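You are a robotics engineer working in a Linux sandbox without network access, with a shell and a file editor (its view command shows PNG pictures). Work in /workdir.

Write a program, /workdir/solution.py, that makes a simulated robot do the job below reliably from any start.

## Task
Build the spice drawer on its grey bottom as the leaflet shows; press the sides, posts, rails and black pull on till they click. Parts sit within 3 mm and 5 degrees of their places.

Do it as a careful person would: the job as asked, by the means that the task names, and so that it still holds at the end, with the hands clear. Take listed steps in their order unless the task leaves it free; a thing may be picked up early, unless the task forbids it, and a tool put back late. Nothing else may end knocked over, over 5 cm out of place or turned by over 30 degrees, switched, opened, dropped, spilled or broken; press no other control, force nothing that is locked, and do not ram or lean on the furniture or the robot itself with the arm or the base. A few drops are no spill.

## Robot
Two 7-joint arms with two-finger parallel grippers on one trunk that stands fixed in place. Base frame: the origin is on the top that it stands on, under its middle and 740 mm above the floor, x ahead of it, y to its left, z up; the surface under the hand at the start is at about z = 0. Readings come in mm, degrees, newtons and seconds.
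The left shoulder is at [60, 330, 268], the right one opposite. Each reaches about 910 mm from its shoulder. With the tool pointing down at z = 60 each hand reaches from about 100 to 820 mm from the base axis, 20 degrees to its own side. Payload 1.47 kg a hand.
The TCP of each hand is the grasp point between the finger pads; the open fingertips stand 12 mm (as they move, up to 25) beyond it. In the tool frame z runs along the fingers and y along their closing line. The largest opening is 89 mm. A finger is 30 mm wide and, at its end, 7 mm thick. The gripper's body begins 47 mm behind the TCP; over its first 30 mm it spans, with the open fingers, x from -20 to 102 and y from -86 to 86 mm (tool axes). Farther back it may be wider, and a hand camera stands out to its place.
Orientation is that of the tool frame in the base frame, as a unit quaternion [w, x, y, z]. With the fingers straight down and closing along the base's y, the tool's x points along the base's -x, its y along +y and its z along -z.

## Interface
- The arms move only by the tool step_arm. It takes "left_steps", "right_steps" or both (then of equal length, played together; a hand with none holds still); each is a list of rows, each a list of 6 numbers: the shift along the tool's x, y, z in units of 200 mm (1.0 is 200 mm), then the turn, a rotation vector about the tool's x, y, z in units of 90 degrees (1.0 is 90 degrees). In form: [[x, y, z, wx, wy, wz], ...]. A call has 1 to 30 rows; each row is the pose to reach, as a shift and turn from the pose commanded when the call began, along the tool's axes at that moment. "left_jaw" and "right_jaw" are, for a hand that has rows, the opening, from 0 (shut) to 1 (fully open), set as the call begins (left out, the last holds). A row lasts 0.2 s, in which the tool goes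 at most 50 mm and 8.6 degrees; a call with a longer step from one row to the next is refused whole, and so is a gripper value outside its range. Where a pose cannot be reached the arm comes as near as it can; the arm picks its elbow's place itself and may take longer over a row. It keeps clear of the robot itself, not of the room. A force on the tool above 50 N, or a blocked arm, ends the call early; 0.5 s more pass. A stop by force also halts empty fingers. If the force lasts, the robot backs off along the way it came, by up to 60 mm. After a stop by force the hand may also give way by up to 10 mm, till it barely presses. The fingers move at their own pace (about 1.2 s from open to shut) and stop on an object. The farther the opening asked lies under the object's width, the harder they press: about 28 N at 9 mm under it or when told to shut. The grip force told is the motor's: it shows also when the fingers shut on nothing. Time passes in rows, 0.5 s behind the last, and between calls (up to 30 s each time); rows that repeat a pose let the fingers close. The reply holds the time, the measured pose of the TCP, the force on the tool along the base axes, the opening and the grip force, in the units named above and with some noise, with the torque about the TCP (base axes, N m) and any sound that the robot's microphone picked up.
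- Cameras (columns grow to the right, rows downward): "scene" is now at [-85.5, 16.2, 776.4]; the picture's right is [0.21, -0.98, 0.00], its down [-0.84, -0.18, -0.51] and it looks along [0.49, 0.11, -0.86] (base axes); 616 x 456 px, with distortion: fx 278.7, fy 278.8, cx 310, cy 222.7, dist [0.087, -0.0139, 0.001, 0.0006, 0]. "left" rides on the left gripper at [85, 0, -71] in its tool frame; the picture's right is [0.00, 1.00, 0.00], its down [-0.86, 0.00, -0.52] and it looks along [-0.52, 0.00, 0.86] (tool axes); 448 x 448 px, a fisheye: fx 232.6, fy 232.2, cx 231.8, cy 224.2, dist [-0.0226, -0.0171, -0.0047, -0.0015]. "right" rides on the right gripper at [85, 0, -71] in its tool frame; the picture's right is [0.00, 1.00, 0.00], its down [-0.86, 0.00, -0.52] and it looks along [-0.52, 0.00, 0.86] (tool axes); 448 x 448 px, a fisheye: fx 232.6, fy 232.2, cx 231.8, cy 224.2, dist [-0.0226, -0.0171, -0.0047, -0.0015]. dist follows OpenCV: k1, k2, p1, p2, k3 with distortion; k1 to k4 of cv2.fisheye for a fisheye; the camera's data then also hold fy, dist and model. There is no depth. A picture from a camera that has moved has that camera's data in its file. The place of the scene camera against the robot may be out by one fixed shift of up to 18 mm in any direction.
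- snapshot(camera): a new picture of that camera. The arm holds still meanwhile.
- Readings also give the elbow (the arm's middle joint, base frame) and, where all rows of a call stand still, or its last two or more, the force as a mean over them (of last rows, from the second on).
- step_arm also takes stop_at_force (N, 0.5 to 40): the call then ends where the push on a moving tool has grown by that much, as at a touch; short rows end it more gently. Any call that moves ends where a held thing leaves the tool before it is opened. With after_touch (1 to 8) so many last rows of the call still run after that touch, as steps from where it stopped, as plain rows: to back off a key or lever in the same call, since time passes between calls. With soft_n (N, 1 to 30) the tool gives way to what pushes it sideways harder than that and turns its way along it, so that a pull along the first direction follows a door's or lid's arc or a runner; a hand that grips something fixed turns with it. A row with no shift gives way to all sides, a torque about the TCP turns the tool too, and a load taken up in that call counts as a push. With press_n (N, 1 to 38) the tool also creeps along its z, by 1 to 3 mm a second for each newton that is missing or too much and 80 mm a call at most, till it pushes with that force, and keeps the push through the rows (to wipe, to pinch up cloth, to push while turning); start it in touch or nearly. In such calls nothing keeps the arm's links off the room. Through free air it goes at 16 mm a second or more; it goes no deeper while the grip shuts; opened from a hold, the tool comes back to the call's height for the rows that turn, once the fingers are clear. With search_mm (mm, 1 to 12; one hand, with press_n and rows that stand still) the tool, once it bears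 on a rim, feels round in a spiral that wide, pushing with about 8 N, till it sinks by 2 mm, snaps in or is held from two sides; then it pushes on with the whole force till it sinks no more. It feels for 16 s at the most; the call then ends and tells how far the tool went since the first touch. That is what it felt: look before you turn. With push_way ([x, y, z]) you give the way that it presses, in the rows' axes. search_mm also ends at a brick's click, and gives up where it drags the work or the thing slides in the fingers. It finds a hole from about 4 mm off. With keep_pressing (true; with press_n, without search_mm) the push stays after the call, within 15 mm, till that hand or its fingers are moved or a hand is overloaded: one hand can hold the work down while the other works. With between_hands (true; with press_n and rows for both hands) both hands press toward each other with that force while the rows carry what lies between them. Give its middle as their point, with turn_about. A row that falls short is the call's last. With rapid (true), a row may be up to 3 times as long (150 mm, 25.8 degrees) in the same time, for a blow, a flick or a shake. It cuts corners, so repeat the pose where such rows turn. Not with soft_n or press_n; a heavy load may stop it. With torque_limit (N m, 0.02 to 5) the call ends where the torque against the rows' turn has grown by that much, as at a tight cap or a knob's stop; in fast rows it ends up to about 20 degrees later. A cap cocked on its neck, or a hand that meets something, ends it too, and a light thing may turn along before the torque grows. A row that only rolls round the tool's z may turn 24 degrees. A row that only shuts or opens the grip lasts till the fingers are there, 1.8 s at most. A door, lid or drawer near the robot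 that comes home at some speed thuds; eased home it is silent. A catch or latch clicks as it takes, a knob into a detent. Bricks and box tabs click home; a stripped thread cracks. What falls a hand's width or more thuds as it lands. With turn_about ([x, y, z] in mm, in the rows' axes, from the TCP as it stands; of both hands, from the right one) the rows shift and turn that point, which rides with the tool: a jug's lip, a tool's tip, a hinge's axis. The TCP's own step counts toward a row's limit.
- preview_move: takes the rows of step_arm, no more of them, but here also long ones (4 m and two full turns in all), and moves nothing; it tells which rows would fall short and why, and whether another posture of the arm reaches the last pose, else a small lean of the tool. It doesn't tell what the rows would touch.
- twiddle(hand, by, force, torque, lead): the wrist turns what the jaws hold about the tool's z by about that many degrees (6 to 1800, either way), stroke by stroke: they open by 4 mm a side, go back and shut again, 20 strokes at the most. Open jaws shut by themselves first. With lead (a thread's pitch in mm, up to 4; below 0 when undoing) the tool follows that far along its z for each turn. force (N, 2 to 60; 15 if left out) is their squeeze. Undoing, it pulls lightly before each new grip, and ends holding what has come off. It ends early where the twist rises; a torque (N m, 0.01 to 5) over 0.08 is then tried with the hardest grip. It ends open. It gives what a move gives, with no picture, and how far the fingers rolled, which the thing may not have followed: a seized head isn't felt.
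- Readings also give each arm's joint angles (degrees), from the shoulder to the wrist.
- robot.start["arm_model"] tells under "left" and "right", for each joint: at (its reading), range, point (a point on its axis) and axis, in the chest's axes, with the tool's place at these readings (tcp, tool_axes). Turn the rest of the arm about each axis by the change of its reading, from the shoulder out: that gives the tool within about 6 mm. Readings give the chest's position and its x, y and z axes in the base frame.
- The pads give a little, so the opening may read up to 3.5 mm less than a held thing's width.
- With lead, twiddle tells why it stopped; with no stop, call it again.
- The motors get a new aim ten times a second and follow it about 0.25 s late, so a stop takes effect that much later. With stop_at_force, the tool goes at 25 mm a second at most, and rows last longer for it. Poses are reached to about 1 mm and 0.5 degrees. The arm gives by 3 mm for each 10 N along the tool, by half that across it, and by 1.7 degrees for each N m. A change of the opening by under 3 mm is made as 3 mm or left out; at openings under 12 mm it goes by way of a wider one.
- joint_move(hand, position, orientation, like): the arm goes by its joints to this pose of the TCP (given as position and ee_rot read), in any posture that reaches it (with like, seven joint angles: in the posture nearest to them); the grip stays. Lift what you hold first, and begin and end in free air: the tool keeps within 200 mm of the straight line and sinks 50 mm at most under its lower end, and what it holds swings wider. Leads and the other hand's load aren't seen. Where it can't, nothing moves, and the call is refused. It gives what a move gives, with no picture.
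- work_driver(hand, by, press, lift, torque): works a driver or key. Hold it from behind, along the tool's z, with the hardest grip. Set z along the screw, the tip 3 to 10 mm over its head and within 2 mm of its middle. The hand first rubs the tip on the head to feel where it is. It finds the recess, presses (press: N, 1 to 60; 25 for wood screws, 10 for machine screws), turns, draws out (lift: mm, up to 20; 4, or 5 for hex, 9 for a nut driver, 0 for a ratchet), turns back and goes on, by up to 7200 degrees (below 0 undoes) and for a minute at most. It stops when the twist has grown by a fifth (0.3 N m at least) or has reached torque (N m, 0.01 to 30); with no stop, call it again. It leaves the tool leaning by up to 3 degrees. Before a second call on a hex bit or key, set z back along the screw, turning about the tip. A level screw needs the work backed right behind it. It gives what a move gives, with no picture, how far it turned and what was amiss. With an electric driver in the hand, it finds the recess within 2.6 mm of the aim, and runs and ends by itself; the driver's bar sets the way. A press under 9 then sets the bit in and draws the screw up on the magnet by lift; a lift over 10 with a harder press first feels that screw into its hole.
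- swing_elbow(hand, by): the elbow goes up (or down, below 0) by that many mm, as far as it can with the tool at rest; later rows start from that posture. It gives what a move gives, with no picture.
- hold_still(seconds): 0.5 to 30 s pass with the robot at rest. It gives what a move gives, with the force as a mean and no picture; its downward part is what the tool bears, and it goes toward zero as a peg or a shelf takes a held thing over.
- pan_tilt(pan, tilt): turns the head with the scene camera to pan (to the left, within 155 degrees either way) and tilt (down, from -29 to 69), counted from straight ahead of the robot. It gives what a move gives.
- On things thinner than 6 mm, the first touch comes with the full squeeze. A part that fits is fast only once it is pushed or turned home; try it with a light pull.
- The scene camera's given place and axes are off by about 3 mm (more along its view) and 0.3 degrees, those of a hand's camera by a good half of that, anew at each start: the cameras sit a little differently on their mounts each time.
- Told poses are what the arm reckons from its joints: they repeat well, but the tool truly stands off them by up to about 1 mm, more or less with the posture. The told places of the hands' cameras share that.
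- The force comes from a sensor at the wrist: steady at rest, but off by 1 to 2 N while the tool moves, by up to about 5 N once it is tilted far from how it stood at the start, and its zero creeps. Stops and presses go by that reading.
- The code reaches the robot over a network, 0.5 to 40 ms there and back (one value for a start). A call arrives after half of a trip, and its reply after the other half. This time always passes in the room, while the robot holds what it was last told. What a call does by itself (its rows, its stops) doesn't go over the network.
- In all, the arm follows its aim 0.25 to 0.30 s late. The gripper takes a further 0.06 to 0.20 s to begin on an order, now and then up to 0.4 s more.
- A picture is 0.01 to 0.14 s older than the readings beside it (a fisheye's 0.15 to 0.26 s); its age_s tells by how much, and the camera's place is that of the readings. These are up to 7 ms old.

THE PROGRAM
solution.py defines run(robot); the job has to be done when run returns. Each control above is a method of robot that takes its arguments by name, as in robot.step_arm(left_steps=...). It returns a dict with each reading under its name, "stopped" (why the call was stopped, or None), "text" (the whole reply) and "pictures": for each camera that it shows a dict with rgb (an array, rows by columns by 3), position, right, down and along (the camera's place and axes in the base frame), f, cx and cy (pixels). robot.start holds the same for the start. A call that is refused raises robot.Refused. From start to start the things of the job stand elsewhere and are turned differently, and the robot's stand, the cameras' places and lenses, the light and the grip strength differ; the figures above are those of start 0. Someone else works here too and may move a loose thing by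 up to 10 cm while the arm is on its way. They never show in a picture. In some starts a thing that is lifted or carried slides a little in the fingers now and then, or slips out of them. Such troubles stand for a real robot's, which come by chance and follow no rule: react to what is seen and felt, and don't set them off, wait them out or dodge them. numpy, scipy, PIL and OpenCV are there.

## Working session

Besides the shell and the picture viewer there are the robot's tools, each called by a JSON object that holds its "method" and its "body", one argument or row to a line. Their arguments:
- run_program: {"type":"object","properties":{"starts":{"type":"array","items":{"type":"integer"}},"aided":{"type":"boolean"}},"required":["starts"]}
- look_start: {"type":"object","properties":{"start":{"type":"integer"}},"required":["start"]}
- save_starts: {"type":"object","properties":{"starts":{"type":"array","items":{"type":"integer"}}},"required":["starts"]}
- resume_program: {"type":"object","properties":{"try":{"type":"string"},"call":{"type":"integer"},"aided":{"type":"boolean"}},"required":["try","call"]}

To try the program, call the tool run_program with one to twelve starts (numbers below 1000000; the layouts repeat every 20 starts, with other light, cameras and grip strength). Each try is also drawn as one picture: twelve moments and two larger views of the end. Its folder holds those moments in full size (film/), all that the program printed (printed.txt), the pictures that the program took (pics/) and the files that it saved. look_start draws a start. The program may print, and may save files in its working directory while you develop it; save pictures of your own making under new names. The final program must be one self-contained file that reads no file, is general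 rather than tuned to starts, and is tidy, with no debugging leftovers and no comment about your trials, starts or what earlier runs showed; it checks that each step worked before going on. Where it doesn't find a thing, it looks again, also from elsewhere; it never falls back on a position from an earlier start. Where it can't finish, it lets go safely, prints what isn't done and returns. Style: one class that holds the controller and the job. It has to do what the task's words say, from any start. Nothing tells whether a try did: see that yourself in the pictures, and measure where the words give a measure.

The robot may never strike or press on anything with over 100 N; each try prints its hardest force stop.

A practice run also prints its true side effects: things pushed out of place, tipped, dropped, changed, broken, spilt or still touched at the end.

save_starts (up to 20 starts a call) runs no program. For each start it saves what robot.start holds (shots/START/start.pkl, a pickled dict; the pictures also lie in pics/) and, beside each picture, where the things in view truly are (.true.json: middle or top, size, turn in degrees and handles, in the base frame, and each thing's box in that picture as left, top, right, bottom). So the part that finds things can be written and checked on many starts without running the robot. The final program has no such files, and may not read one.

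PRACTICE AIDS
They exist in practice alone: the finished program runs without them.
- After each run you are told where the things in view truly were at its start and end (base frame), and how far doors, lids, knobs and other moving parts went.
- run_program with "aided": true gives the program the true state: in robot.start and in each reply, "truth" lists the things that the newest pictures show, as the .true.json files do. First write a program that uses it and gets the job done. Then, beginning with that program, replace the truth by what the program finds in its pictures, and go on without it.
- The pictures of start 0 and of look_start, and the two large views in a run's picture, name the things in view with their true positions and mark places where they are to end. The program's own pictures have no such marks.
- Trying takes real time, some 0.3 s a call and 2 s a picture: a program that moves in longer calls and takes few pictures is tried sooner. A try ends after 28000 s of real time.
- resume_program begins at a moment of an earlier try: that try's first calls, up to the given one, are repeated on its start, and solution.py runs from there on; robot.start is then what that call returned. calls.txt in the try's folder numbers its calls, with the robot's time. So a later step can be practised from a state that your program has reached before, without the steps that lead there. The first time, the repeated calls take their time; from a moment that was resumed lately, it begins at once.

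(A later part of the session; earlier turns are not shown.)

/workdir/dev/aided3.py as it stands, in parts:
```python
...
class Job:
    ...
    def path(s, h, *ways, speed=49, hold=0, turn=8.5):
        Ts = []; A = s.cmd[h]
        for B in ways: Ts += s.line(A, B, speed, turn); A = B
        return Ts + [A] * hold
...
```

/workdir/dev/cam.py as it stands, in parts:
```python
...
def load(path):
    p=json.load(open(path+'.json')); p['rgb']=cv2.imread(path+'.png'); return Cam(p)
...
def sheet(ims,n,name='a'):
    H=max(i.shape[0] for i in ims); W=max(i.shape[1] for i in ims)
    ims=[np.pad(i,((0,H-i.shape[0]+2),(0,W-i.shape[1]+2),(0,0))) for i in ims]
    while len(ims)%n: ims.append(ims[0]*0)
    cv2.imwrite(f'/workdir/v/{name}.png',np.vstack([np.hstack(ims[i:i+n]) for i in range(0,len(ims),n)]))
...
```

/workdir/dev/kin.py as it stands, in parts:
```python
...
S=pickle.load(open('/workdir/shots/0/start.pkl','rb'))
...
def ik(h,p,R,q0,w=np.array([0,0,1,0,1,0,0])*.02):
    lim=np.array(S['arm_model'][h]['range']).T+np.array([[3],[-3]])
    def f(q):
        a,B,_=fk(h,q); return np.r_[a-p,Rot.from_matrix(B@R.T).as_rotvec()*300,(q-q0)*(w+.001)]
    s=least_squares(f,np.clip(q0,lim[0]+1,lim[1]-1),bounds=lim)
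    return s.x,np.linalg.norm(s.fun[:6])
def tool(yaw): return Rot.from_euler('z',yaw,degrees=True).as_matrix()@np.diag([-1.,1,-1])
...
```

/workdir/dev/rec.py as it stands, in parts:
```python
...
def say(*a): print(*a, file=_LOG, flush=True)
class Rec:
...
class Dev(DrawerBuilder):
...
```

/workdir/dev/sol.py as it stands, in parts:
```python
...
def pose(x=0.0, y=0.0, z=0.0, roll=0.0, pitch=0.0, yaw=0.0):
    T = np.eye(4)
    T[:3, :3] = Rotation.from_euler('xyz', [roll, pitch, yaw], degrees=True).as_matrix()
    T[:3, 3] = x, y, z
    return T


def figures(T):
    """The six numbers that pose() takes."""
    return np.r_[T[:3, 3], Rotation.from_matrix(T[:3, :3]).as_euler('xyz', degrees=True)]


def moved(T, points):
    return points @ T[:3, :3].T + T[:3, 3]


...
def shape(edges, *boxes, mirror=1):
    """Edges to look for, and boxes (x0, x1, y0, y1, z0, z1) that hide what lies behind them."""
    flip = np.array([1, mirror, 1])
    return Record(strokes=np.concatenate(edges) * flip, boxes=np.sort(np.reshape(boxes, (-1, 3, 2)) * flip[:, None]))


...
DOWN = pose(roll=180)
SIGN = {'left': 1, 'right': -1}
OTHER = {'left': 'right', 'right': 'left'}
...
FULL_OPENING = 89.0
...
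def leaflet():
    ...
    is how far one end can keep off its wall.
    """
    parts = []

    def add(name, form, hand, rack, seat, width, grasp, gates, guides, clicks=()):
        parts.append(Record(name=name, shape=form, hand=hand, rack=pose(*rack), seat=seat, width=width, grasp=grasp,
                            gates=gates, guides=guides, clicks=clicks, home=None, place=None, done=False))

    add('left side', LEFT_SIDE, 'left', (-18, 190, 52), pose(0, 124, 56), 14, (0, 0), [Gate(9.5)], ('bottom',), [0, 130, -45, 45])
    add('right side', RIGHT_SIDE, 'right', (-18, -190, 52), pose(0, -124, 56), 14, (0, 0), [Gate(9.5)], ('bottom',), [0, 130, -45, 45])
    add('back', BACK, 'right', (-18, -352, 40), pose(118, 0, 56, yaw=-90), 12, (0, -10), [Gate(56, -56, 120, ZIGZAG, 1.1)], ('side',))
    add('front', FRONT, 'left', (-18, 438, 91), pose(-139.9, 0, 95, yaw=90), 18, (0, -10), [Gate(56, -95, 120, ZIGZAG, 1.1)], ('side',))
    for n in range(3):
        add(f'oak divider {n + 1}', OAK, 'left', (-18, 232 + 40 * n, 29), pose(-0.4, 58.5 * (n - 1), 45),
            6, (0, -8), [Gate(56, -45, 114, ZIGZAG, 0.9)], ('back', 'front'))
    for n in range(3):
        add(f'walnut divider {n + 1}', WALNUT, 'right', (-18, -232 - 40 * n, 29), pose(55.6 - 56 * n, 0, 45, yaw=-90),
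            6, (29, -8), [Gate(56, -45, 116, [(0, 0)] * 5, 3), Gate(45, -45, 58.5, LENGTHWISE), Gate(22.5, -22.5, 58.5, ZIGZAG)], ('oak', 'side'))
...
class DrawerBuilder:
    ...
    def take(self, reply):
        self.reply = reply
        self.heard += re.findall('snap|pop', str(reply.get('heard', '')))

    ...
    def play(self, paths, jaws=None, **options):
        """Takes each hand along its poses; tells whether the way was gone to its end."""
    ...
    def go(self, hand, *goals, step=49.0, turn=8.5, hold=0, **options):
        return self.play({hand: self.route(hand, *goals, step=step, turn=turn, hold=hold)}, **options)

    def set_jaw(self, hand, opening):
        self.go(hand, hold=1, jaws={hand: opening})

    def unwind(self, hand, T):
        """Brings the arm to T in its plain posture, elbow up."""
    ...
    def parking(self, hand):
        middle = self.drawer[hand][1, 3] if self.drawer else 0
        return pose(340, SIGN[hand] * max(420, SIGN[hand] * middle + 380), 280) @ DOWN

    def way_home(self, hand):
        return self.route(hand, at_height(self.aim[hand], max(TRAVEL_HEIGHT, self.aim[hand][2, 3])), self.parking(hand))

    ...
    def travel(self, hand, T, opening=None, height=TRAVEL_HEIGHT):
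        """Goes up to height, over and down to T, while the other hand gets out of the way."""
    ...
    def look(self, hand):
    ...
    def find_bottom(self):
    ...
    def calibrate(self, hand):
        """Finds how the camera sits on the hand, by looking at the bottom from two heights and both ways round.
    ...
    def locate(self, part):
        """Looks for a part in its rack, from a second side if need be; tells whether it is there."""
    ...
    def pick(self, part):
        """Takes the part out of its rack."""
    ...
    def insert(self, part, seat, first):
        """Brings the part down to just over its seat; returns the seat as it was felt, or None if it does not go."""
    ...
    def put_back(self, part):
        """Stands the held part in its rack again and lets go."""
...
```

```bash
cd /workdir; cat dev/rec.py; cat dev/scene.py; cat dev/ov.sh; cat dev/state.py; cat dev/x3.py; cat dev/pics.py; cat dev/kin.py
```

```text
# ---- development only
import pickle, sys, time
np.set_printoptions(precision=2, suppress=True, linewidth=170)
_LOG = open('dev.txt', 'w')
def say(*a): print(*a, file=_LOG, flush=True)
class Rec:
    def __init__(s, r): s.r = r; s.start = r.start; s.Refused = r.Refused; s.f = open('rec.pkl', 'wb'); pickle.dump(r.start, s.f); s.n = 0; s.truth = None
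    def __getattr__(s, name):
        def call(**kw):
            out = getattr(s.r, name)(**kw); s.n += 1
            pickle.dump((name, kw, out), s.f); s.f.flush()
            if out.get('truth'): s.truth = out['truth']
            if out.get('heard'): say('      heard', out['heard'], out.get('time_s'))
            if out.get('stopped'): say('      STOP', out['stopped'])
            if 'out of reach' in out.get('text', ''): say('      SHORT', [l for l in out['text'].split('\n') if 'out of reach' in l])
            return out
        return call
_fit = fit
def fit(view, strokes, T, span, slack, solids):
    f = _fit(view, strokes, T, span, slack, solids)
    who = sys._getframe(1).f_code.co_name
    if who not in ('<listcomp>', 'attempt', 'find_bottom', 'calibrate'): say('   fit', who, figures(inv(T) @ f.pose), '%.2f' % f.score, len(getattr(f, 'hits', ())))
    return f
class Lost(Exception): pass
class Dev(DrawerBuilder):
    def go(s, hand, *a, **k):
        ok = super().go(hand, *a, **k)
        fr = sys._getframe(1); who = fr.f_code.co_name; l = fr.f_locals
        if who == 'press' and 'height' not in l: say('     #%d press' % s.robot.n, (s.tool(hand) - l['T'])[:3, 3].round(1), s.load(hand)[:3].round(1))
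        if who == 'sound' and l.get('height') == 3: say('     #%d insert' % s.robot.n, 'err', figures(s.held.grip @ inv(s.aim[hand]) @ s.tool(hand) @ inv(s.held.grip)), s.load(hand)[:3].round(1))
        return ok
    def feel(s, part, seat, gate, ends):
        o = super().feel(part, seat, gate, ends)
        M = inv(seat) @ s.tool(part.hand) @ inv(part.grip)
        e = moved(M, np.array([[-gate.half, 0, gate.edge], [gate.half, 0, gate.edge]])) - [[-gate.half, 0, gate.edge + gate.height], [gate.half, 0, gate.edge + gate.height]]
        f = lambda a: ' '.join('%4.1f' % v for v in a)
        say('     #%d g%g aim' % (s.robot.n, gate.height), f(np.delete(ends.T.ravel(), 1)), '| is', f(np.delete(e.T.ravel(), 1)), '| F', f(np.r_[o[:, 0].sum(), o.T.ravel()[2:]]))
        return o
    def fit_part(s, part):
        say(part.name, s.reply['time_s'], '#%d' % s.robot.n); 
        try: super().fit_part(part)
        except Lost:
            say('LOST', part.name, '#%d' % s.robot.n); h = part.hand; s.held = None; p = s.tool(h)[:3, 3]
            for dx, dy in ((0, 0), (-40, 90 * SIGN[h])):
                s.travel(h, pose(330 + dx, p[1] + dy, 230) @ DOWN, FULL_OPENING); s.look(h)
                say('   survey #%d' % s.robot.n, [(t['name'], t['centre'], t['yaw'], t['tilt']) for t in s.robot.truth if t['name'].split()[-1] in part.name and (not 'divider' in part.name or t['name'][:3] == part.name[:3])])
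            raise RuntimeError('lost')
        if STOP_AFTER == part.name: raise RuntimeError('dev stop')
    def solve_mount(s, hand):
        r = super().solve_mount(hand); say('   mount', hand, figures(s.mount[hand]), ); return r
    def insert(s, part, seat, first=0):
        r = super().insert(part, seat, first); say('   felt', None if r is None else figures(inv(seat) @ r), 'grip', figures(part.grip @ DOWN)); return r
    def sound(s, part, rim):
        z = part.grip[2, 3]; super().sound(part, rim)
        if part.grip[2, 3] != z: say('   SLID by touch %.1f #%d' % (part.grip[2, 3] - z, s.robot.n))
    def holding(s, part):
        ok = super().holding(part)
        if not ok and s.held is part and sys._getframe(1).f_code.co_name != 'grip':
            say('   NOT HOLDING in', sys._getframe(1).f_code.co_name, s.reply[part.hand + '_width'])
            if s.robot.truth and SURVEY: raise Lost
        return ok
    def see_drawer(s, view, part):
        if s.robot.truth and s.held:
            N = view.tool @ inv(part.grip)
            t = min(s.robot.truth, key=lambda t: norm(np.array(t['centre']) - N[:3, 3] + (0, 0, 20)))
            say('   TRUE', t['name'], moved(inv(N), np.array(t['centre'], float)).round(1), 'tilt', t.get('tilt'))
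        return super().see_drawer(view, part)
    def fasten(s):
        say('FASTEN', s.joints(), s.reply['time_s'], '#%d' % s.robot.n); r = super().fasten(); say('   fastened', r, s.joints()); return r
    def check(s, part):
        r = super().check(part)
        if not r: say('   CHECK FAILED')
        return r
    def straighten(s, hand):
        n = s.robot.n; super().straighten(hand)
        if s.robot.n > n: say('   straightened', np.round(s.reply[hand + '_joint angles']))
    def put_back(s, part):
        say('   SET DOWN #%d' % s.robot.n); super().put_back(part)
    def push_home(s, part, *a):
        say('   push_home', part.name, a, 0); return super().push_home(part, *a)
STOP_AFTER = None; SURVEY = True
def run(robot):
    Dev(Rec(robot)).run()
def resumed(robot):
    b = Dev(Rec(robot)); d = pickle.load(open('/workdir/dev/state.pkl', 'rb'))
    for p, q in zip(b.parts, d.pop('parts')): p.__dict__.update(q)
    held = d.pop('held'); b.held = next((p for p in b.parts if p.name == held), None); b.__dict__.update(d)
    return b
"""load a run up to its end; gives builder state and the views taken"""
import sys, pickle; sys.path.insert(0,'/workdir/dev')
from replay import *
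def scene(run, n=None):
    src=open(f'/workdir/runs/{run}/solution.py').read().replace("open('dev.txt', 'w')","open('/dev/null','w')").replace("open('rec.pkl', 'wb')","open('/dev/null','wb')")
    import types; m=types.ModuleType('m'); exec(src,m.__dict__); r=Fake(run); views=[]
    class B(m.Dev):
        def look(s,hand):
            v=super().look(hand); v.n=r.n; v.truth=r.calls[r.n-1][2].get('truth'); views.append(v); return v
    b=B(m.Rec(r))
    try: b.build()
    except Exception as e: pass
    return m,b,views
#!/bin/bash
# overview of runs: dev/ov.sh 025
for d in /workdir/runs/$1*; do echo "== $(basename $d)"; awk '
/^[a-zF]/ {name=$1 ($2 ~ /^[0-9]$/ ? $2 : ($3 ~ /^[0-9]$/ ? $3 : "")); if ($1=="left"||$1=="right") name=substr($1,1,1) $2; if ($1=="FASTEN") name="FASTEN" $2; printf " | %s", name}
/heard/ {s=$0; n=gsub(/snap/,"",s); for(i=0;i<n;i++) printf " S"; n=gsub(/pop/,"",s); for(i=0;i<n;i++) printf " P"; if (s ~ /thud/) printf " THUD"}
/SLID/ {printf " slid%s", $4}
/felt None/ {printf " fail"}
/SET DOWN/ {printf " regrip"}
/NOT HOLDING/ {printf " DROP"}
/push_home/ {printf " <%s%s>", substr($2,1,1), substr($3,1,1)}
/fastened/ {printf " =%s", $3}
/STOP/ {printf " stop"}
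/SHORT/ {printf " short"}
END {print ""}' $d/dev.txt; done
"""python dev/state.py RUN N : the builder's state after call N of a run -> dev/state.pkl"""
import sys, pickle; sys.path.insert(0,'/workdir/dev')
from replay import *
class Halt(Exception): pass
def state(run,n):
    m=module(f'/workdir/runs/{run}/solution.py'); r=Fake(run)
    class B(m.DrawerBuilder):
        def take(s,reply):
            super().take(reply)
            if r.n>=n: raise Halt
    b=B(r)
    try: b.build()
    except Halt: pass
    assert r.n==n,r.n
    return m,b
if __name__=='__main__':
    m,b=state(sys.argv[1],int(sys.argv[2]))
    d={k:v for k,v in b.__dict__.items() if k not in('robot','parts','held','reply')}
    d['parts']=[{k:v for k,v in p.__dict__.items() if k in('place','done','grip')} for p in b.parts]; d['held']=None if b.held is None else b.held.name
    pickle.dump(d,open('/workdir/dev/state.pkl','wb'))
def run(robot):
    b = resumed(robot); h = 'left'
    T = b.aim[h]
    for d in range(3, 53, 3):
        b.go(h, raised(T, -d), hold=1)
        l = b.load(h); say(d, (b.tool(h) - T)[:3, 3].round(1), l[:3].round(1), l[3:].round(2))
        if l[2] > 12: break
    b.look(h)
    o = b.robot.snapshot(camera='scene'); say([(t['name'], t['centre'], t['yaw'], t['tilt']) for t in o['truth'] if 'drawer' in t['name']])
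"""python dev/pics.py RUN COLS SCALE n... : sheet of the snapshots at these calls -> v/a.png"""
import sys; sys.path.insert(0,'/workdir/dev')
import cam, cv2
from replay import *
s,c=load(sys.argv[1]); ims=[]
for n in map(int,sys.argv[4:]):
    p=list(c[n-1][2]['pictures'].values())[0]; im=np.ascontiguousarray(np.asarray(p['rgb'])[...,::-1])
    im=(255*(im/255.)**0.75).astype(np.uint8)
    im=cv2.resize(im,None,fx=float(sys.argv[3]),fy=float(sys.argv[3]),interpolation=cv2.INTER_CUBIC); cv2.putText(im,str(n),(5,20),0,.7,(0,255,255),2); ims.append(im)
cam.sheet(ims,int(sys.argv[2]),'a')
import pickle, numpy as np
from scipy.spatial.transform import Rotation as Rot
from scipy.optimize import least_squares
S=pickle.load(open('/workdir/shots/0/start.pkl','rb'))
def fk(h,q,S=S):
    m=S['arm_model'][h]; R=np.eye(3); t=np.array(S['chest position'],float); pts=[]
    for p,a,d in zip(m['point'],m['axis'],np.radians(np.array(q)-m['at'])):
        p=np.array(p); pts.append(R@p+t); r=Rot.from_rotvec(np.array(a)/np.linalg.norm(a)*d).as_matrix()
        t=t+R@(p-r@p); R=R@r
    return R@np.array(m['tcp'])+t, R@np.array(m['tool_axes']).T, pts
def ik(h,p,R,q0,w=np.array([0,0,1,0,1,0,0])*.02):
    lim=np.array(S['arm_model'][h]['range']).T+np.array([[3],[-3]])
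    def f(q):
        a,B,_=fk(h,q); return np.r_[a-p,Rot.from_matrix(B@R.T).as_rotvec()*300,(q-q0)*(w+.001)]
    s=least_squares(f,np.clip(q0,lim[0]+1,lim[1]-1),bounds=lim)
    return s.x,np.linalg.norm(s.fun[:6])
def tool(yaw): return Rot.from_euler('z',yaw,degrees=True).as_matrix()@np.diag([-1.,1,-1])
if __name__=='__main__':
    for kx,ky in [(355,120),(355,20),(305,20),(305,70),(305,220)]:
        print('layout',kx,ky)
        for n,h,x,y,z,yaw in [('front','left',0,438,120,180),('rail','left',-50,363,50,180),('oak','left',0,272,63,180),('side','left',0,190,83,180),('front+','left',-122,0,124,270),('rail','right',-50,-452,50,180),('pull','right',-70,-404,48,180),('waln','right',0,-312,63,180),('pull+','right',-129,0,135,90),('back+','right',136,0,87,90)]:
            p=np.array([kx+x,ky+y,z]); sg=1 if h=='left' else -1
            az=np.degrees(np.arctan2(330-sg*p[1],p[0]-60))
            best=None
            for j3 in (0,-30,30):
                q,e=ik(h,p,tool(yaw),np.array([az-j3,-20,j3,140,0,50,az+(90 if yaw!=180 else 0)]))
                if best is None or e<best[1]-.5: best=(q,e)
            print('  ',n,h,p,best[0].round(),round(best[1],1),fk(h,best[0])[2][3].round())
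```

View /workdir/start0/pics/000_scene.png

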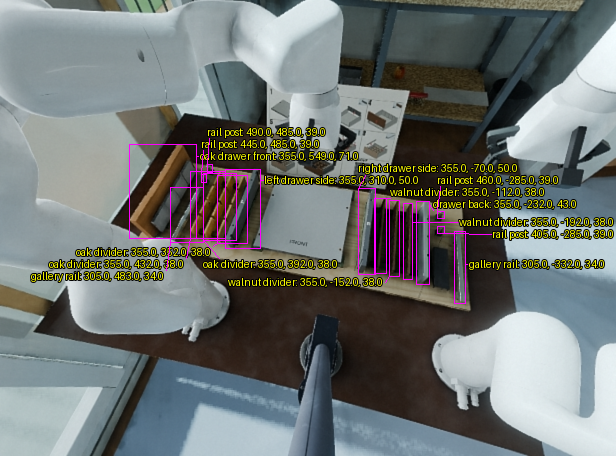

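```bash
cd /workdir; ls runs | tr '\n' ' '; ls runs/027_start57; cat dev/replay.py; cat dev/rect.py; cat dev/cam.py; cat dev/drops.py; du -sh runs; df -h /workdir
```

```text
002_start1 003_start0 004_start0 005_start0 006_start0 007_start0 008_start0 009_start0 010_start12 010_start13 010_start2 010_start4 011_start12 011_start13 012_start13 013_start21 014_start22 015_start22 016_start23 017_start23 018_start24 018_start28 018_start32 018_start33 018_start37 018_start40 019_start33 020_start33 021_start33 022_start33 023_start33 024_start28 025_start41 025_start42 025_start43 025_start44 025_start45 025_start46 025_start47 025_start48 025_start49 025_start50 025_start51 025_start52 026_start45 027_start53 027_start54 027_start55 027_start56 027_start57 027_start58 027_start59 027_start60 027_start61 027_start62 calls.txt
dev.txt
film.png
printed.txt
rec.pkl
solution.py
import pickle, sys, numpy as np, importlib.util, os
def load(run):
    f=open(f'/workdir/runs/{run}/rec.pkl','rb'); start=pickle.load(f); calls=[]
    while True:
        try: calls.append(pickle.load(f))
        except EOFError: break
    return start,calls
def module(path):
    src=open(path).read().split('# ---- development only')[0]
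    import types; m=types.ModuleType('m'); exec(src,m.__dict__); return m
class Fake:
    class Refused(Exception): pass
    def __init__(s,run): s.start,s.calls=load(run); s.n=0; s.hook=None
    def __getattr__(s,name):
        def call(**kw):
            nm,k,out=s.calls[s.n]; assert nm==name,(nm,name,s.n); s.n+=1
            if s.hook: s.hook(s.n,nm,k,out)
            return out
        return call
from scene import *
import cv2
out=[]
for run,k,y0,y1 in (('027_start57',-1,120,480),('025_start43',-1,-480,-120)):
    m,b,views=scene(run); v=views[k]; D=b.drawer[v.hand]; s=2.6
    x,y=np.mgrid[150:-170:-1/s,y1:y0:-1/s]
    P=m.moved(D,np.stack([x,y,0*x-4],-1))
    im=np.clip(255*(np.clip(m.colours(v,m.project(v,P)),0,255)/255)**.8,0,255).astype(np.uint8)[...,::-1].copy()
    for gx in range(-150,151,50): cv2.line(im,(0,int((150-gx)*s)),(12,int((150-gx)*s)),(0,0,255)); cv2.putText(im,str(gx),(14,int((150-gx)*s)+4),0,.45,(0,0,255),1)
    for gy in range(y0,y1,20): cv2.line(im,(int((y1-gy)*s),0),(int((y1-gy)*s),10),(0,0,255)); cv2.putText(im,str(gy),(int((y1-gy)*s)-18,24),0,.4,(0,0,255),1)
    g=(im[...,1].astype(int)-np.maximum(im[...,0],im[...,2])>6).astype(np.uint8); g=cv2.morphologyEx(g,cv2.MORPH_OPEN,np.ones((5,5)))
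    for l,t,w,h,a in cv2.connectedComponentsWithStats(g)[2][1:]:
        if a>300: print(run,'x %.0f..%.0f y %.0f..%.0f'%(150-(t+h)/s,150-t/s,y1-(l+w)/s,y1-l/s))
    print('eye',m.moved(m.inv(D),v.eye[:3,3]).round())
    out.append(im)
cv2.imwrite('/workdir/v/a.png',cv2.resize(np.hstack(out),None,fx=.8,fy=.8,interpolation=cv2.INTER_AREA))
import json, cv2, numpy as np
class Cam:
    def __init__(s,p):
        s.pos=np.array(p['position'],float)
        R=np.array([p['right'],p['down'],p['along']],float)
        u,_,vt=np.linalg.svd(R); s.R=u@vt
        s.fx=p['f']; s.fy=p.get('fy',p['f']); s.cx=p['cx']; s.cy=p['cy']
        s.d=np.array(p['dist'],float); s.fish=p['model']=='fisheye'
        s.rgb=p.get('rgb')
    def proj(s,P):
        P=np.asarray(P,float); q=(P-s.pos)@s.R.T
        if s.fish:
            r=np.hypot(q[...,0],q[...,1])+1e-9; t=np.arctan2(r,q[...,2]); t2=t*t
            k=s.d; td=t*(1+t2*(k[0]+t2*(k[1]+t2*(k[2]+t2*k[3]))))
            x=q[...,0]/r*td; y=q[...,1]/r*td
        else:
            a=q[...,0]/q[...,2]; b=q[...,1]/q[...,2]; r2=a*a+b*b; k=s.d
            g=1+r2*(k[0]+r2*(k[1]+r2*k[4]))
            x=a*g+2*k[2]*a*b+k[3]*(r2+2*a*a); y=b*g+k[2]*(r2+2*b*b)+2*k[3]*a*b
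        return np.stack([x*s.fx+s.cx,y*s.fy+s.cy],-1)
    def ray(s,uv):
        uv=np.asarray(uv,float).reshape(-1,1,2)
        K=np.array([[s.fx,0,s.cx],[0,s.fy,s.cy],[0,0,1]])
        n=cv2.fisheye.undistortPoints(uv,K,s.d) if s.fish else cv2.undistortPoints(uv,K,s.d)
        v=np.c_[n.reshape(-1,2),np.ones(len(n))]@s.R
        return v/np.linalg.norm(v,axis=1,keepdims=True)
    def onz(s,uv,z):
        v=s.ray(uv); return s.pos+v*((z-s.pos[2])/v[:,2])[:,None]
    def plane(s,o,ex,ey,w,h,res):
        """picture of plane: origin o top-left, ex to right, ey down (unit), w,h mm, res px/mm"""
        X,Y=np.meshgrid((np.arange(int(w*res))+.5)/res,(np.arange(int(h*res))+.5)/res)
        P=np.asarray(o,float)+X[...,None]*np.asarray(ex,float)+Y[...,None]*np.asarray(ey,float)
        uv=s.proj(P).astype(np.float32)
        return cv2.remap(s.rgb,uv[...,0],uv[...,1],cv2.INTER_CUBIC)
def load(path):
    p=json.load(open(path+'.json')); p['rgb']=cv2.imread(path+'.png'); return Cam(p)
def tri(cams,uvs):
    A=np.zeros((3,3));b=np.zeros(3)
    for c,uv in zip(cams,uvs):
        v=c.ray(uv)[0]; M=np.eye(3)-np.outer(v,v); A+=M; b+=M@c.pos
    return np.linalg.solve(A,b)
def grid(im,u0,du,v0,dv,res,step=10,gain=1.0):
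    """label ticks: pixel col c -> u0+du*c/res ; row r -> v0+dv*r/res"""
    im=np.clip(255*(im/255.)**(1/gain),0,255).astype(np.uint8) if gain!=1 else im.copy()
    H,W=im.shape[:2]; ov=im.copy()
    for k in range(-200,200):
        u=k*step; c=int(round((u-u0)*du*res-.5))
        if 0<=c<W:
            cv2.line(ov,(c,0),(c,H),(0,255,255),1); 
        r=int(round((u-v0)*dv*res-.5))
        if 0<=r<H: cv2.line(ov,(0,r),(W,r),(0,255,255),1)
    im=cv2.addWeighted(im,.82,ov,.18,0)
    for k in range(-200,200):
        u=k*step; c=int(round((u-u0)*du*res-.5)); r=int(round((u-v0)*dv*res-.5))
        if 0<=c<W: cv2.putText(im,str(u),(c-12,10),0,.36,(0,255,255),1,cv2.LINE_AA)
        if 0<=r<H: cv2.putText(im,str(u),(0,r+4),0,.36,(0,255,255),1,cv2.LINE_AA)
    return im
def top(c,x,y,z,hx,hy,res,step=10,gain=1):
    return grid(c.plane([x+hx,y+hy,z],[0,-1,0],[-1,0,0],2*hy,2*hx,res),y+hy,-1,x+hx,-1,res,step,gain)
def sidey(c,x,y,z,hx,hz,res,step=10,gain=1):
    return grid(c.plane([x-hx,y,z+hz],[1,0,0],[0,0,-1],2*hx,2*hz,res),x-hx,1,z+hz,-1,res,step,gain)
def sidex(c,x,y,z,hy,hz,res,step=10,gain=1):
    return grid(c.plane([x,y+hy,z+hz],[0,-1,0],[0,0,-1],2*hy,2*hz,res),y+hy,-1,z+hz,-1,res,step,gain)
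def sheet(ims,n,name='a'):
    H=max(i.shape[0] for i in ims); W=max(i.shape[1] for i in ims)
    ims=[np.pad(i,((0,H-i.shape[0]+2),(0,W-i.shape[1]+2),(0,0))) for i in ims]
    while len(ims)%n: ims.append(ims[0]*0)
    cv2.imwrite(f'/workdir/v/{name}.png',np.vstack([np.hstack(ims[i:i+n]) for i in range(0,len(ims),n)]))
def run(n):
    import glob
    d=glob.glob(f'/workdir/runs/{n:03d}_*')[0]
    return {f.split('/')[-1][:-4]:load(f[:-4]) for f in sorted(glob.glob(d+'/pics/*.png'))}
def near(C,p,kind=''):
    return min((c for k,c in C.items() if kind in k),key=lambda c:np.linalg.norm(c.pos-p))
def blob(c,P,rad=5):
    """centre of dark hole near the projection of P"""
    im=c.plane([P[0]+rad*2,P[1]+rad*2,P[2]],[0,-1,0],[-1,0,0],4*rad,4*rad,8).astype(float).mean(2)
    bg=np.median(im); m=(im<(bg+im.min())/2).astype(np.uint8)
    n,l,st,ce=cv2.connectedComponentsWithStats(m)
    i=1+np.argmin(np.linalg.norm(ce[1:]-rad*16,axis=1))
    Q=np.array([P[0]+rad*2-(ce[i][1]+.5)/8,P[1]+rad*2-(ce[i][0]+.5)/8,P[2]])
    return Q,2*np.sqrt(st[i,4]/np.pi)/8
def fix(C,x=None):
    from scipy.spatial.transform import Rotation as Rot
    x=np.load('/workdir/dev/cal0.npy') if x is None else x
    for k,c in C.items():
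        if 'scene' in k: continue
        v=x[:6] if 'left' in k else x[6:12]
        c.pos=c.pos+v[:3]@c.R; c.R=Rot.from_rotvec(v[3:]/100).as_matrix()@c.R
    return C
import sys; sys.path.insert(0,'/workdir/dev')
from replay import *
import cam, cv2
ims=[]
for r in sys.argv[1:]:
    s,c=load(r)
    i=[i for i,(n,k,o) in enumerate(c) if 'left the tool' in str(o.get('stopped'))][0]
    n,k,o=c[i]; h='left' if 'left hand' in o['stopped'] else 'right'
    p=[q for q in c[:i] if q[0]=='step_arm'][-1][2]
    print(r,i+1,h,'from',p[h+'_position'],'to',o[h+'_position'],'dt %.1f'%(o['time_s']-p['time_s']),o['stopped'][:18],o.get('heard'),(np.array(k[h+'_steps'])[:,:3]*200).round().astype(int).tolist()[:11])
    for j in [i for i,(n,k,o) in enumerate(c) if n=='snapshot'][-2:-1]:
        im=np.ascontiguousarray(np.asarray(c[j][2]['pictures'][h]['rgb'])[...,::-1]); ims.append(cv2.resize((255*(im/255.)**0.75).astype(np.uint8)[30:330,40:410],None,fx=1.8,fy=1.8,interpolation=cv2.INTER_CUBIC))
cam.sheet(ims,2,'a')
645M	runs
Filesystem      Size  Used Avail Use% Mounted on
/dev/vda        252G  2.2G   80G   3% /
```

```bash
cd /workdir; cp dev/sol.py solution.py; cat > dev/k1.py <<'E'
import sys; sys.path.insert(0,'/workdir/dev')
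from kin import *
np.set_printoptions(precision=0,suppress=True,linewidth=160)
print(S['arm_model']['left']['range'],S['arm_model']['right']['range'])
for p in S['arm_model']['left']['point']: print(np.array(p))
def frame(z,x):
    z=np.array(z,float)/np.linalg.norm(z); x=np.array(x,float); return np.c_[x,np.cross(z,x),z]
for h,sg in(('left',1),('right',-1)):
  for pos,az in (((380,0,300),-90),((400,0,300),-60),((420,-30,300),-60),((430,0,300),-45)):
    for cam in (-1,1):
        R=frame((np.cos(np.radians(az)),sg*np.sin(np.radians(az)),0),(0,0,cam)); p=np.array(pos)*[1,sg,1]
        sols=[]
        for q5 in(-90,0,90):
          for q7 in(-120,0,120):
            q,e=ik(h,p,R,np.array([20,-25,0,130,q5,30,q7.__float__()]),w=np.array([0,0,1,0,0,0,0])*.02)
            if e<1 and not any(np.abs(q-s).max()<25 for s in sols): sols.append(q)
        print(h,pos,az,cam,*sols)
for z in (330,430,470):
  for yaw in (0,90,180,270):
    print(z,yaw,*ik('right',np.array([400,0,z]),tool(yaw+180),np.array([-45,-25,0,100,0,65,((yaw-45+180)%360-180)*1.])))
E
python dev/k1.py
```

```text
[[-175.0, 175.0], [-116.0, 118.0], [-175.0, 175.0], [-3.0, 181.0], [-175.0, 175.0], [-95.0, 178.0], [-175.0, 175.0]] [[-175.0, 175.0], [-116.0, 118.0], [-175.0, 175.0], [-3.0, 181.0], [-175.0, 175.0], [-95.0, 178.0], [-175.0, 175.0]]
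[ 60. 330.   0.]
[ 60. 330.   0.]
[  6. 392. 281.]
[ 46. 361. 296.]
[321. 143. 280.]
[321. 143. 280.]
[380.  95. 183.]
left (380, 0, 300) -90 -1 [ 124.  -85.  -88.  126. -172.  -20.  -93.] [ 17. -10.  -0. 149. 103.  79.  40.] [  13.   22.    0.  136.  -77.  -85. -159.]
left (380, 0, 300) -90 1 [ -74.  -97.   86.  157. -172.  140.  -78.] [ 13.  22.   0. 136. -77. -85.  21.] [ 124.  -85.  -88.  126. -172.  -20.   87.] [  17.  -10.   -0.  149.  103.   79. -140.] [ 131. -113.  -63.  136.  107.  -36.  168.]
left (400, 0, 300) -60 -1 [ 112.  -88.  -85.  150. -172.   22.  -92.] [ 138. -113.  -71.  162.   26.  -63.   59.] [ -92.  -27.  114.  155.  -31.  -92. -153.] [ 35. -23.   0. 158. 146.  51.  23.] [  37.   11.  -10.  157.  -34.  -82. -172.]
left (400, 0, 300) -60 1 [ 27.  11.   0. 158. -34. -81.   6.] [ 112.  -88.  -85.  150. -172.   22.   88.] [  34.  -23.    0.  158.  146.   51. -157.] [ 92. -38. -57. 154. 151.  34. 172.]
left (420, -30, 300) -60 -1 [ 121.  -89.  -85.  144. -172.   25.  -94.] [ 145. -113.  -71.  156.   23.  -63.   57.] [  34.   15.   -4.  151.  -31.  -78. -172.] [ 37. -15.   0. 151. 149.  50.  21.]
left (420, -30, 300) -60 1 [ 30.  15.   0. 151. -31. -78.   7.] [ 121.  -89.  -85.  144. -172.   25.   86.] [  37.  -15.    0.  151.  149.   50. -159.] [102. -33. -64. 148. 153.  36. 172.]
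left (430, 0, 300) -45 -1 [ 116.  -92.  -85.  155. -172.   46.  -96.] [ 153. -113.  -73.  156.   10.  -83.   62.] [ -73. -100.   79.  154.   -6.  -92.  -76.] [ 20. -21.  20. 155. 172.  46.  13.]
left (430, 0, 300) -45 1 [ 38.  11.   0. 158.  -7. -79.   1.] [ 116.  -92.  -85.  155. -172.   46.   84.] [  20.  -21.   20.  155.  172.   46. -167.]
right (380, 0, 300) -90 -1 [ 124.  -85.  -88.  126. -172.  -20.  -93.] [ 17. -10.  -0. 149. 103.  79.  40.] [  13.   22.    0.  136.  -77.  -85. -159.]
right (380, 0, 300) -90 1 [ -74.  -97.   86.  157. -172.  140.  -78.] [ 13.  22.   0. 136. -77. -85.  21.] [ 124.  -85.  -88.  126. -172.  -20.   87.] [  17.  -10.   -0.  149.  103.   79. -140.] [ 131. -113.  -63.  136.  107.  -36.  168.]
right (400, 0, 300) -60 -1 [ 112.  -88.  -85.  150. -172.   22.  -92.] [ 138. -113.  -71.  162.   26.  -63.   59.] [ -92.  -27.  114.  155.  -31.  -92. -153.] [ 35. -23.   0. 158. 146.  51.  23.] [  37.   11.  -10.  158.  -34.  -82. -172.]
right (400, 0, 300) -60 1 [ 27.  11.   0. 158. -34. -81.   6.] [ 112.  -88.  -85.  150. -172.   22.   88.] [  34.  -23.    0.  158.  146.   51. -157.] [ 92. -38. -57. 154. 151.  34. 172.]
right (420, -30, 300) -60 -1 [ 121.  -89.  -85.  144. -172.   25.  -94.] [ 145. -113.  -71.  156.   23.  -63.   57.] [  34.   15.   -4.  151.  -31.  -78. -172.] [ 37. -15.   0. 151. 149.  50.  21.]
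right (420, -30, 300) -60 1 [ 30.  15.   0. 151. -31. -78.   7.] [ 121.  -89.  -85.  144. -172.   25.   86.] [  37.  -15.    0.  151.  149.   50. -159.] [102. -33. -64. 148. 153.  36. 172.]
right (430, 0, 300) -45 -1 [ 116.  -92.  -85.  155. -172.   46.  -96.] [ 153. -113.  -73.  157.   10.  -83.   62.] [-73. -99.  79. 154.  -6. -92. -77.] [ 19. -21.  21. 155. 172.  46.  13.]
right (430, 0, 300) -45 1 [ 38.  11.   0. 158.  -7. -79.   1.] [ 116.  -92.  -85.  155. -172.   46.   84.] [  20.  -21.   21.  155.  172.   46. -167.]
330 0 [ 44.  -1.   0. 101.   0.  80.  44.] 3.4870493544665975e-05
330 90 [ 44.  -1.   0. 101.   0.  80. -46.] 1.9918808169373862e-05
330 180 [-95. -93.  35.  94.  90. 145. 172.] 0.6491645860711077
330 270 [ 172.  -84.  -47.   97.  -76.  131. -172.] 14.186026686471074
430 0 [44.  3.  0. 80. -0. 97. 44.] 4.2360158091262575e-05
430 90 [ 44.   3.   0.  80.  -0.  97. -46.] 3.244624862366199e-05
430 180 [-103.  -79.   29.   77.   90.  151.  172.] 17.807283199395236
430 270 [ 172.  -70.  -46.   84.  -68.  131. -172.] 38.74884568263624
470 0 [ 44.   7.   0.  68.  -0. 105.  44.] 5.4385073975845986e-05
470 90 [ 44.   7.   0.  68.  -0. 105. -46.] 4.771949397561959e-05
470 180 [-104.  -73.   28.   70.   90.  152.  172.] 30.58606837616555
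470 270 [ 172.  -65.  -45.   80.  -66.  132. -172.] 52.52384680744654
```

```bash
cd /workdir; cat > dev/sv.py <<'E'
import sys; sys.path.insert(0,'/workdir/dev')
from replay import *
import cam, cv2
ims=[]
for r in sys.argv[1:]:
    s,c=load(r)
    j=[i for i,(n,k,o) in enumerate(c) if n=='snapshot'][-2]
    p=list(c[j][2]['pictures'].values())[0]
    im=np.ascontiguousarray(np.asarray(p['rgb'])[...,::-1]); ims.append(cv2.resize((255*(im/255.)**0.75).astype(np.uint8)[0:370],None,fx=1.4,fy=1.4,interpolation=cv2.INTER_CUBIC))
cam.sheet(ims,3,'a')
E
ls runs/*/rec.pkl | wc -l; python dev/sv.py 018_start37 025_start48 025_start43 027_start55 027_start57 027_start58
```

```text
29
```

View /workdir/v/a.png

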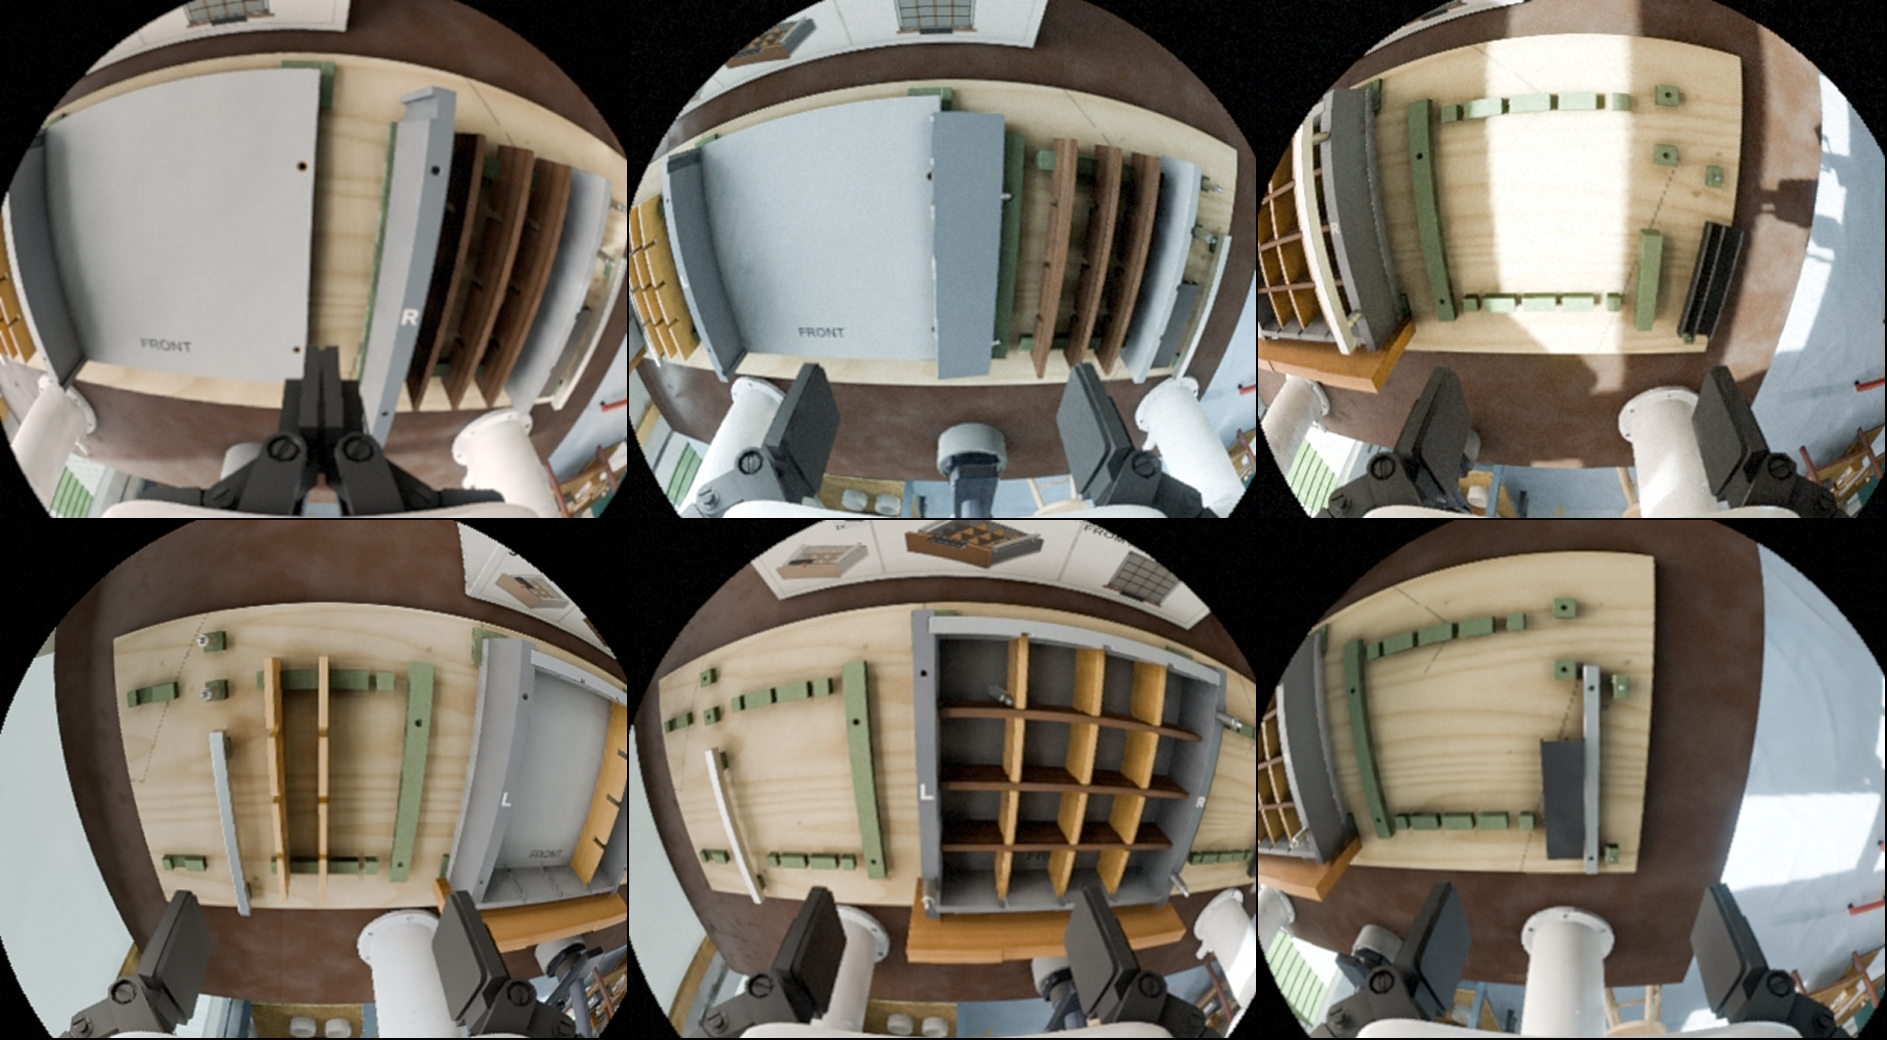

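```bash
cd /workdir; cat > dev/x4.py <<'E'
def jm(b, hand, T, like):
    b.take(b.robot.joint_move(hand=hand, position=T[:3, 3].tolist(), like=like, orientation=np.roll(Rotation.from_matrix(T[:3, :3]).as_quat(), 1).tolist()))
    b.aim[hand] = T
    say('  jm', hand, b.reply['time_s'], np.round(b.reply[hand + '_joint angles']), figures(inv(T) @ b.tool(hand)))
def run(robot):
    b = Dev(Rec(robot))
    for hand in SIGN: b.unwind(hand, b.parking(hand))
    b.find_bottom()
    for hand in ('right', 'left'): b.calibrate(hand)
    for part in b.parts: part.home = part.place = b.drawer[part.hand] @ part.rack
    k = int(b.drawer['left'][1, 3] + 25) // 50
    names = {2: ('left side', 'back', 'right rail', 'oak divider 2'), 3: ('pull', 'front', 'walnut divider 2', 'right side')}[k]
    for name in names:
        part = next(p for p in b.parts if p.name == name); hand = part.hand; vise = OTHER[hand]; s = SIGN[hand]
        say(name, '#%d' % b.robot.n)
        assert b.pick(part)
        b.travel(hand, pose(380, 60 * s, 330) @ DOWN, height=330)
        O = pose(380, 0, 300, yaw=-90 * s) @ pose(pitch=90)
        O[:3, :3] = np.transpose([(0, 0, -1), np.cross((0, -s, 0), (0, 0, -1)), (0, -s, 0)])
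        jm(b, hand, O, [17, -10, 0, 149, 103, 79, 40])
        b.look(hand)
        H = O @ inv(part.grip); box = part.shape.boxes[0]
        top = moved(H, np.array([box[0, 0] - 3, box[1].mean(), box[2].mean()]))
        V = lambda yaw, up=0: pose(*top + (0, 0, up), yaw=s * yaw) @ DOWN
        b.set_jaw(vise, part.width + 24)
        b.unwind(vise, V(90, 50)); say('  vise', np.round(b.reply[vise + '_joint angles']))
        b.go(vise, hold=2); b.look(vise)
        say('  down', b.go(vise, V(90), step=5, stop_at_force=8), figures(inv(V(90)) @ b.tool(vise)))
        b.set_jaw(vise, 0); say('  shut', b.reply[vise + '_width'], b.load(vise), b.load(hand))
        b.set_jaw(hand, FULL_OPENING)
        b.go(hand, O @ pose(z=-130), hold=2); say('  off', b.reply[vise + '_width'], b.load(vise), np.round(b.reply[hand + '_joint angles']))
        b.go(hand, O @ pose(-60, 0, -70), hold=2)
        for yaw in (180, 135, 90, 45, 0, -45, -90):
            b.go(vise, V(yaw), turn=23, hold=2); b.look(hand); say('  yaw', yaw, '#%d' % b.robot.n, np.round(b.reply[vise + '_joint angles']))
        b.go(vise, V(0), V(90), turn=23, hold=2)
        b.go(hand, O @ pose(z=-40), jaws={hand: part.width + 24})
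        say('  in', b.go(hand, O, step=5, stop_at_force=8), figures(inv(O) @ b.tool(hand)))
        b.set_jaw(hand, 0); say('  shut', b.reply[hand + '_width'], b.load(vise), b.load(hand))
        b.set_jaw(vise, part.width + 24)
        b.go(vise, V(90, 50)); b.unwind(vise, b.parking(vise))
        b.unwind(hand, pose(380, 60 * s, 330) @ DOWN)
        b.put_back(part)
        say('  back', b.locate(part), figures(inv(b.drawer[hand] @ part.rack) @ part.home))
    b.play({hand: b.way_home(hand) for hand in b.aim})
E
cat dev/sol.py dev/rec.py dev/x4.py > solution.py
```

```text
(no output)
```

{"method": "run_program", "body": {
  "starts": [0,2]
}}

```text
start 0: the program ran to its end; ended at 333 s after 258 calls; force stops 0; side effects: none; picture: runs/028_start0/film.png
truly, at the start (base frame, mm): drawer back middle [355.0, -232.0, 43.0], turned 0.0 degrees; oak drawer front middle [355.0, 549.0, 71.0], turned 180.0 degrees; oak divider middle [355.0, 352.0, 38.0], turned 0.0 degrees; oak divider middle [355.0, 392.0, 38.0], turned 0.0 degrees; oak divider middle [355.0, 432.0, 38.0], turned 0.0 degrees; walnut divider middle [355.0, -112.0, 38.0], turned 0.0 degrees; walnut divider middle [355.0, -152.0, 38.0], turned 0.0 degrees; walnut divider middle [355.0, -192.0, 38.0], turned 0.0 degrees; left drawer side middle [355.0, 310.0, 50.0], turned -90.0 degrees; right drawer side middle [355.0, -70.0, 50.0], turned -90.0 degrees; rail post middle [445.0, 485.0, 39.0], turned -90.0 degrees; rail post middle [490.0, 485.0, 39.0], turned -90.0 degrees; rail post middle [405.0, -285.0, 39.0], turned -90.0 degrees; rail post middle [460.0, -285.0, 39.0], turned -90.0 degrees; gallery rail middle [305.0, 483.0, 34.0], turned -90.0 degrees; gallery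 rail middle [305.0, -332.0, 34.0], turned -90.0 degrees
truly, at the end (base frame, mm): drawer back middle [355.0, -232.0, 43.0], turned 0.0 degrees; oak drawer front middle [355.0, 549.0, 71.0], turned 180.0 degrees; oak divider middle [355.0, 352.0, 38.0], turned 0.0 degrees; oak divider middle [354.0, 392.0, 38.0], turned 0.0 degrees; oak divider middle [355.0, 432.0, 38.0], turned 0.0 degrees; walnut divider middle [355.0, -112.0, 38.0], turned 0.0 degrees; walnut divider middle [355.0, -152.0, 38.0], turned 0.0 degrees; walnut divider middle [355.0, -192.0, 38.0], turned 0.0 degrees; left drawer side middle [355.0, 310.0, 50.0], turned -90.0 degrees; right drawer side middle [355.0, -70.0, 50.0], turned -90.0 degrees; rail post middle [445.0, 485.0, 39.0], turned -90.0 degrees; rail post middle [490.0, 485.0, 39.0], turned -90.0 degrees; rail post middle [405.0, -285.0, 39.0], turned -90.0 degrees; rail post middle [460.0, -285.0, 39.0], turned -90.0 degrees; gallery rail middle [305.0, 483.0, 34.0], turned -90.0 degrees; gallery rail middle [305.0, -333.0, 34.0], turned -90.0 degrees

start 2: the program crashed; ended at 47 s after 26 calls; force stops 0; side effects: none; picture: runs/028_start2/film.png
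truly, at the start (base frame, mm): drawer back middle [305.0, -182.0, 43.0], turned 0.0 degrees; oak drawer front middle [305.0, 599.0, 71.0], turned 180.0 degrees; oak divider middle [305.0, 402.0, 38.0], turned 0.0 degrees; oak divider middle [305.0, 442.0, 38.0], turned 0.0 degrees; oak divider middle [305.0, 482.0, 38.0], turned 0.0 degrees; walnut divider middle [305.0, -62.0, 38.0], turned 0.0 degrees; walnut divider middle [305.0, -102.0, 38.0], turned 0.0 degrees; walnut divider middle [305.0, -142.0, 38.0], turned 0.0 degrees; left drawer side middle [305.0, 360.0, 50.0], turned -90.0 degrees; right drawer side middle [305.0, -20.0, 50.0], turned -90.0 degrees; rail post middle [395.0, 535.0, 39.0], turned -90.0 degrees; rail post middle [440.0, 535.0, 39.0], turned -90.0 degrees; rail post middle [355.0, -235.0, 39.0], turned -90.0 degrees; rail post middle [410.0, -235.0, 39.0], turned -90.0 degrees; gallery rail middle [255.0, 533.0, 34.0], turned -90.0 degrees; gallery rail middle [255.0, -282.0, 34.0], turned -90.0 degrees
truly, at the end (base frame, mm): drawer back middle [305.0, -183.0, 43.0], turned 0.0 degrees; oak drawer front middle [305.0, 599.0, 71.0], turned 180.0 degrees; oak divider middle [305.0, 402.0, 38.0], turned 0.0 degrees; oak divider middle [305.0, 442.0, 38.0], turned 0.0 degrees; oak divider middle [305.0, 482.0, 38.0], turned 0.0 degrees; walnut divider middle [305.0, -62.0, 38.0], turned 0.0 degrees; walnut divider middle [305.0, -102.0, 38.0], turned 0.0 degrees; walnut divider middle [305.0, -142.0, 38.0], turned 0.0 degrees; left drawer side middle [305.0, 360.0, 50.0], turned -90.0 degrees; right drawer side middle [305.0, -20.0, 50.0], turned -90.0 degrees; rail post middle [395.0, 535.0, 39.0], turned -90.0 degrees; rail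 post middle [440.0, 535.0, 39.0], turned -90.0 degrees; rail post middle [355.0, -235.0, 39.0], turned -90.0 degrees; rail post middle [410.0, -235.0, 39.0], turned -90.0 degrees; gallery rail middle [255.0, 533.0, 34.0], turned -90.0 degrees; gallery rail middle [255.0, -282.0, 34.0], turned -90.0 degrees
Traceback (most recent call last):
  File "solution.py", line 921, in run
    assert b.pick(part)
           ~~~~~~^^^^^^
AssertionError
```

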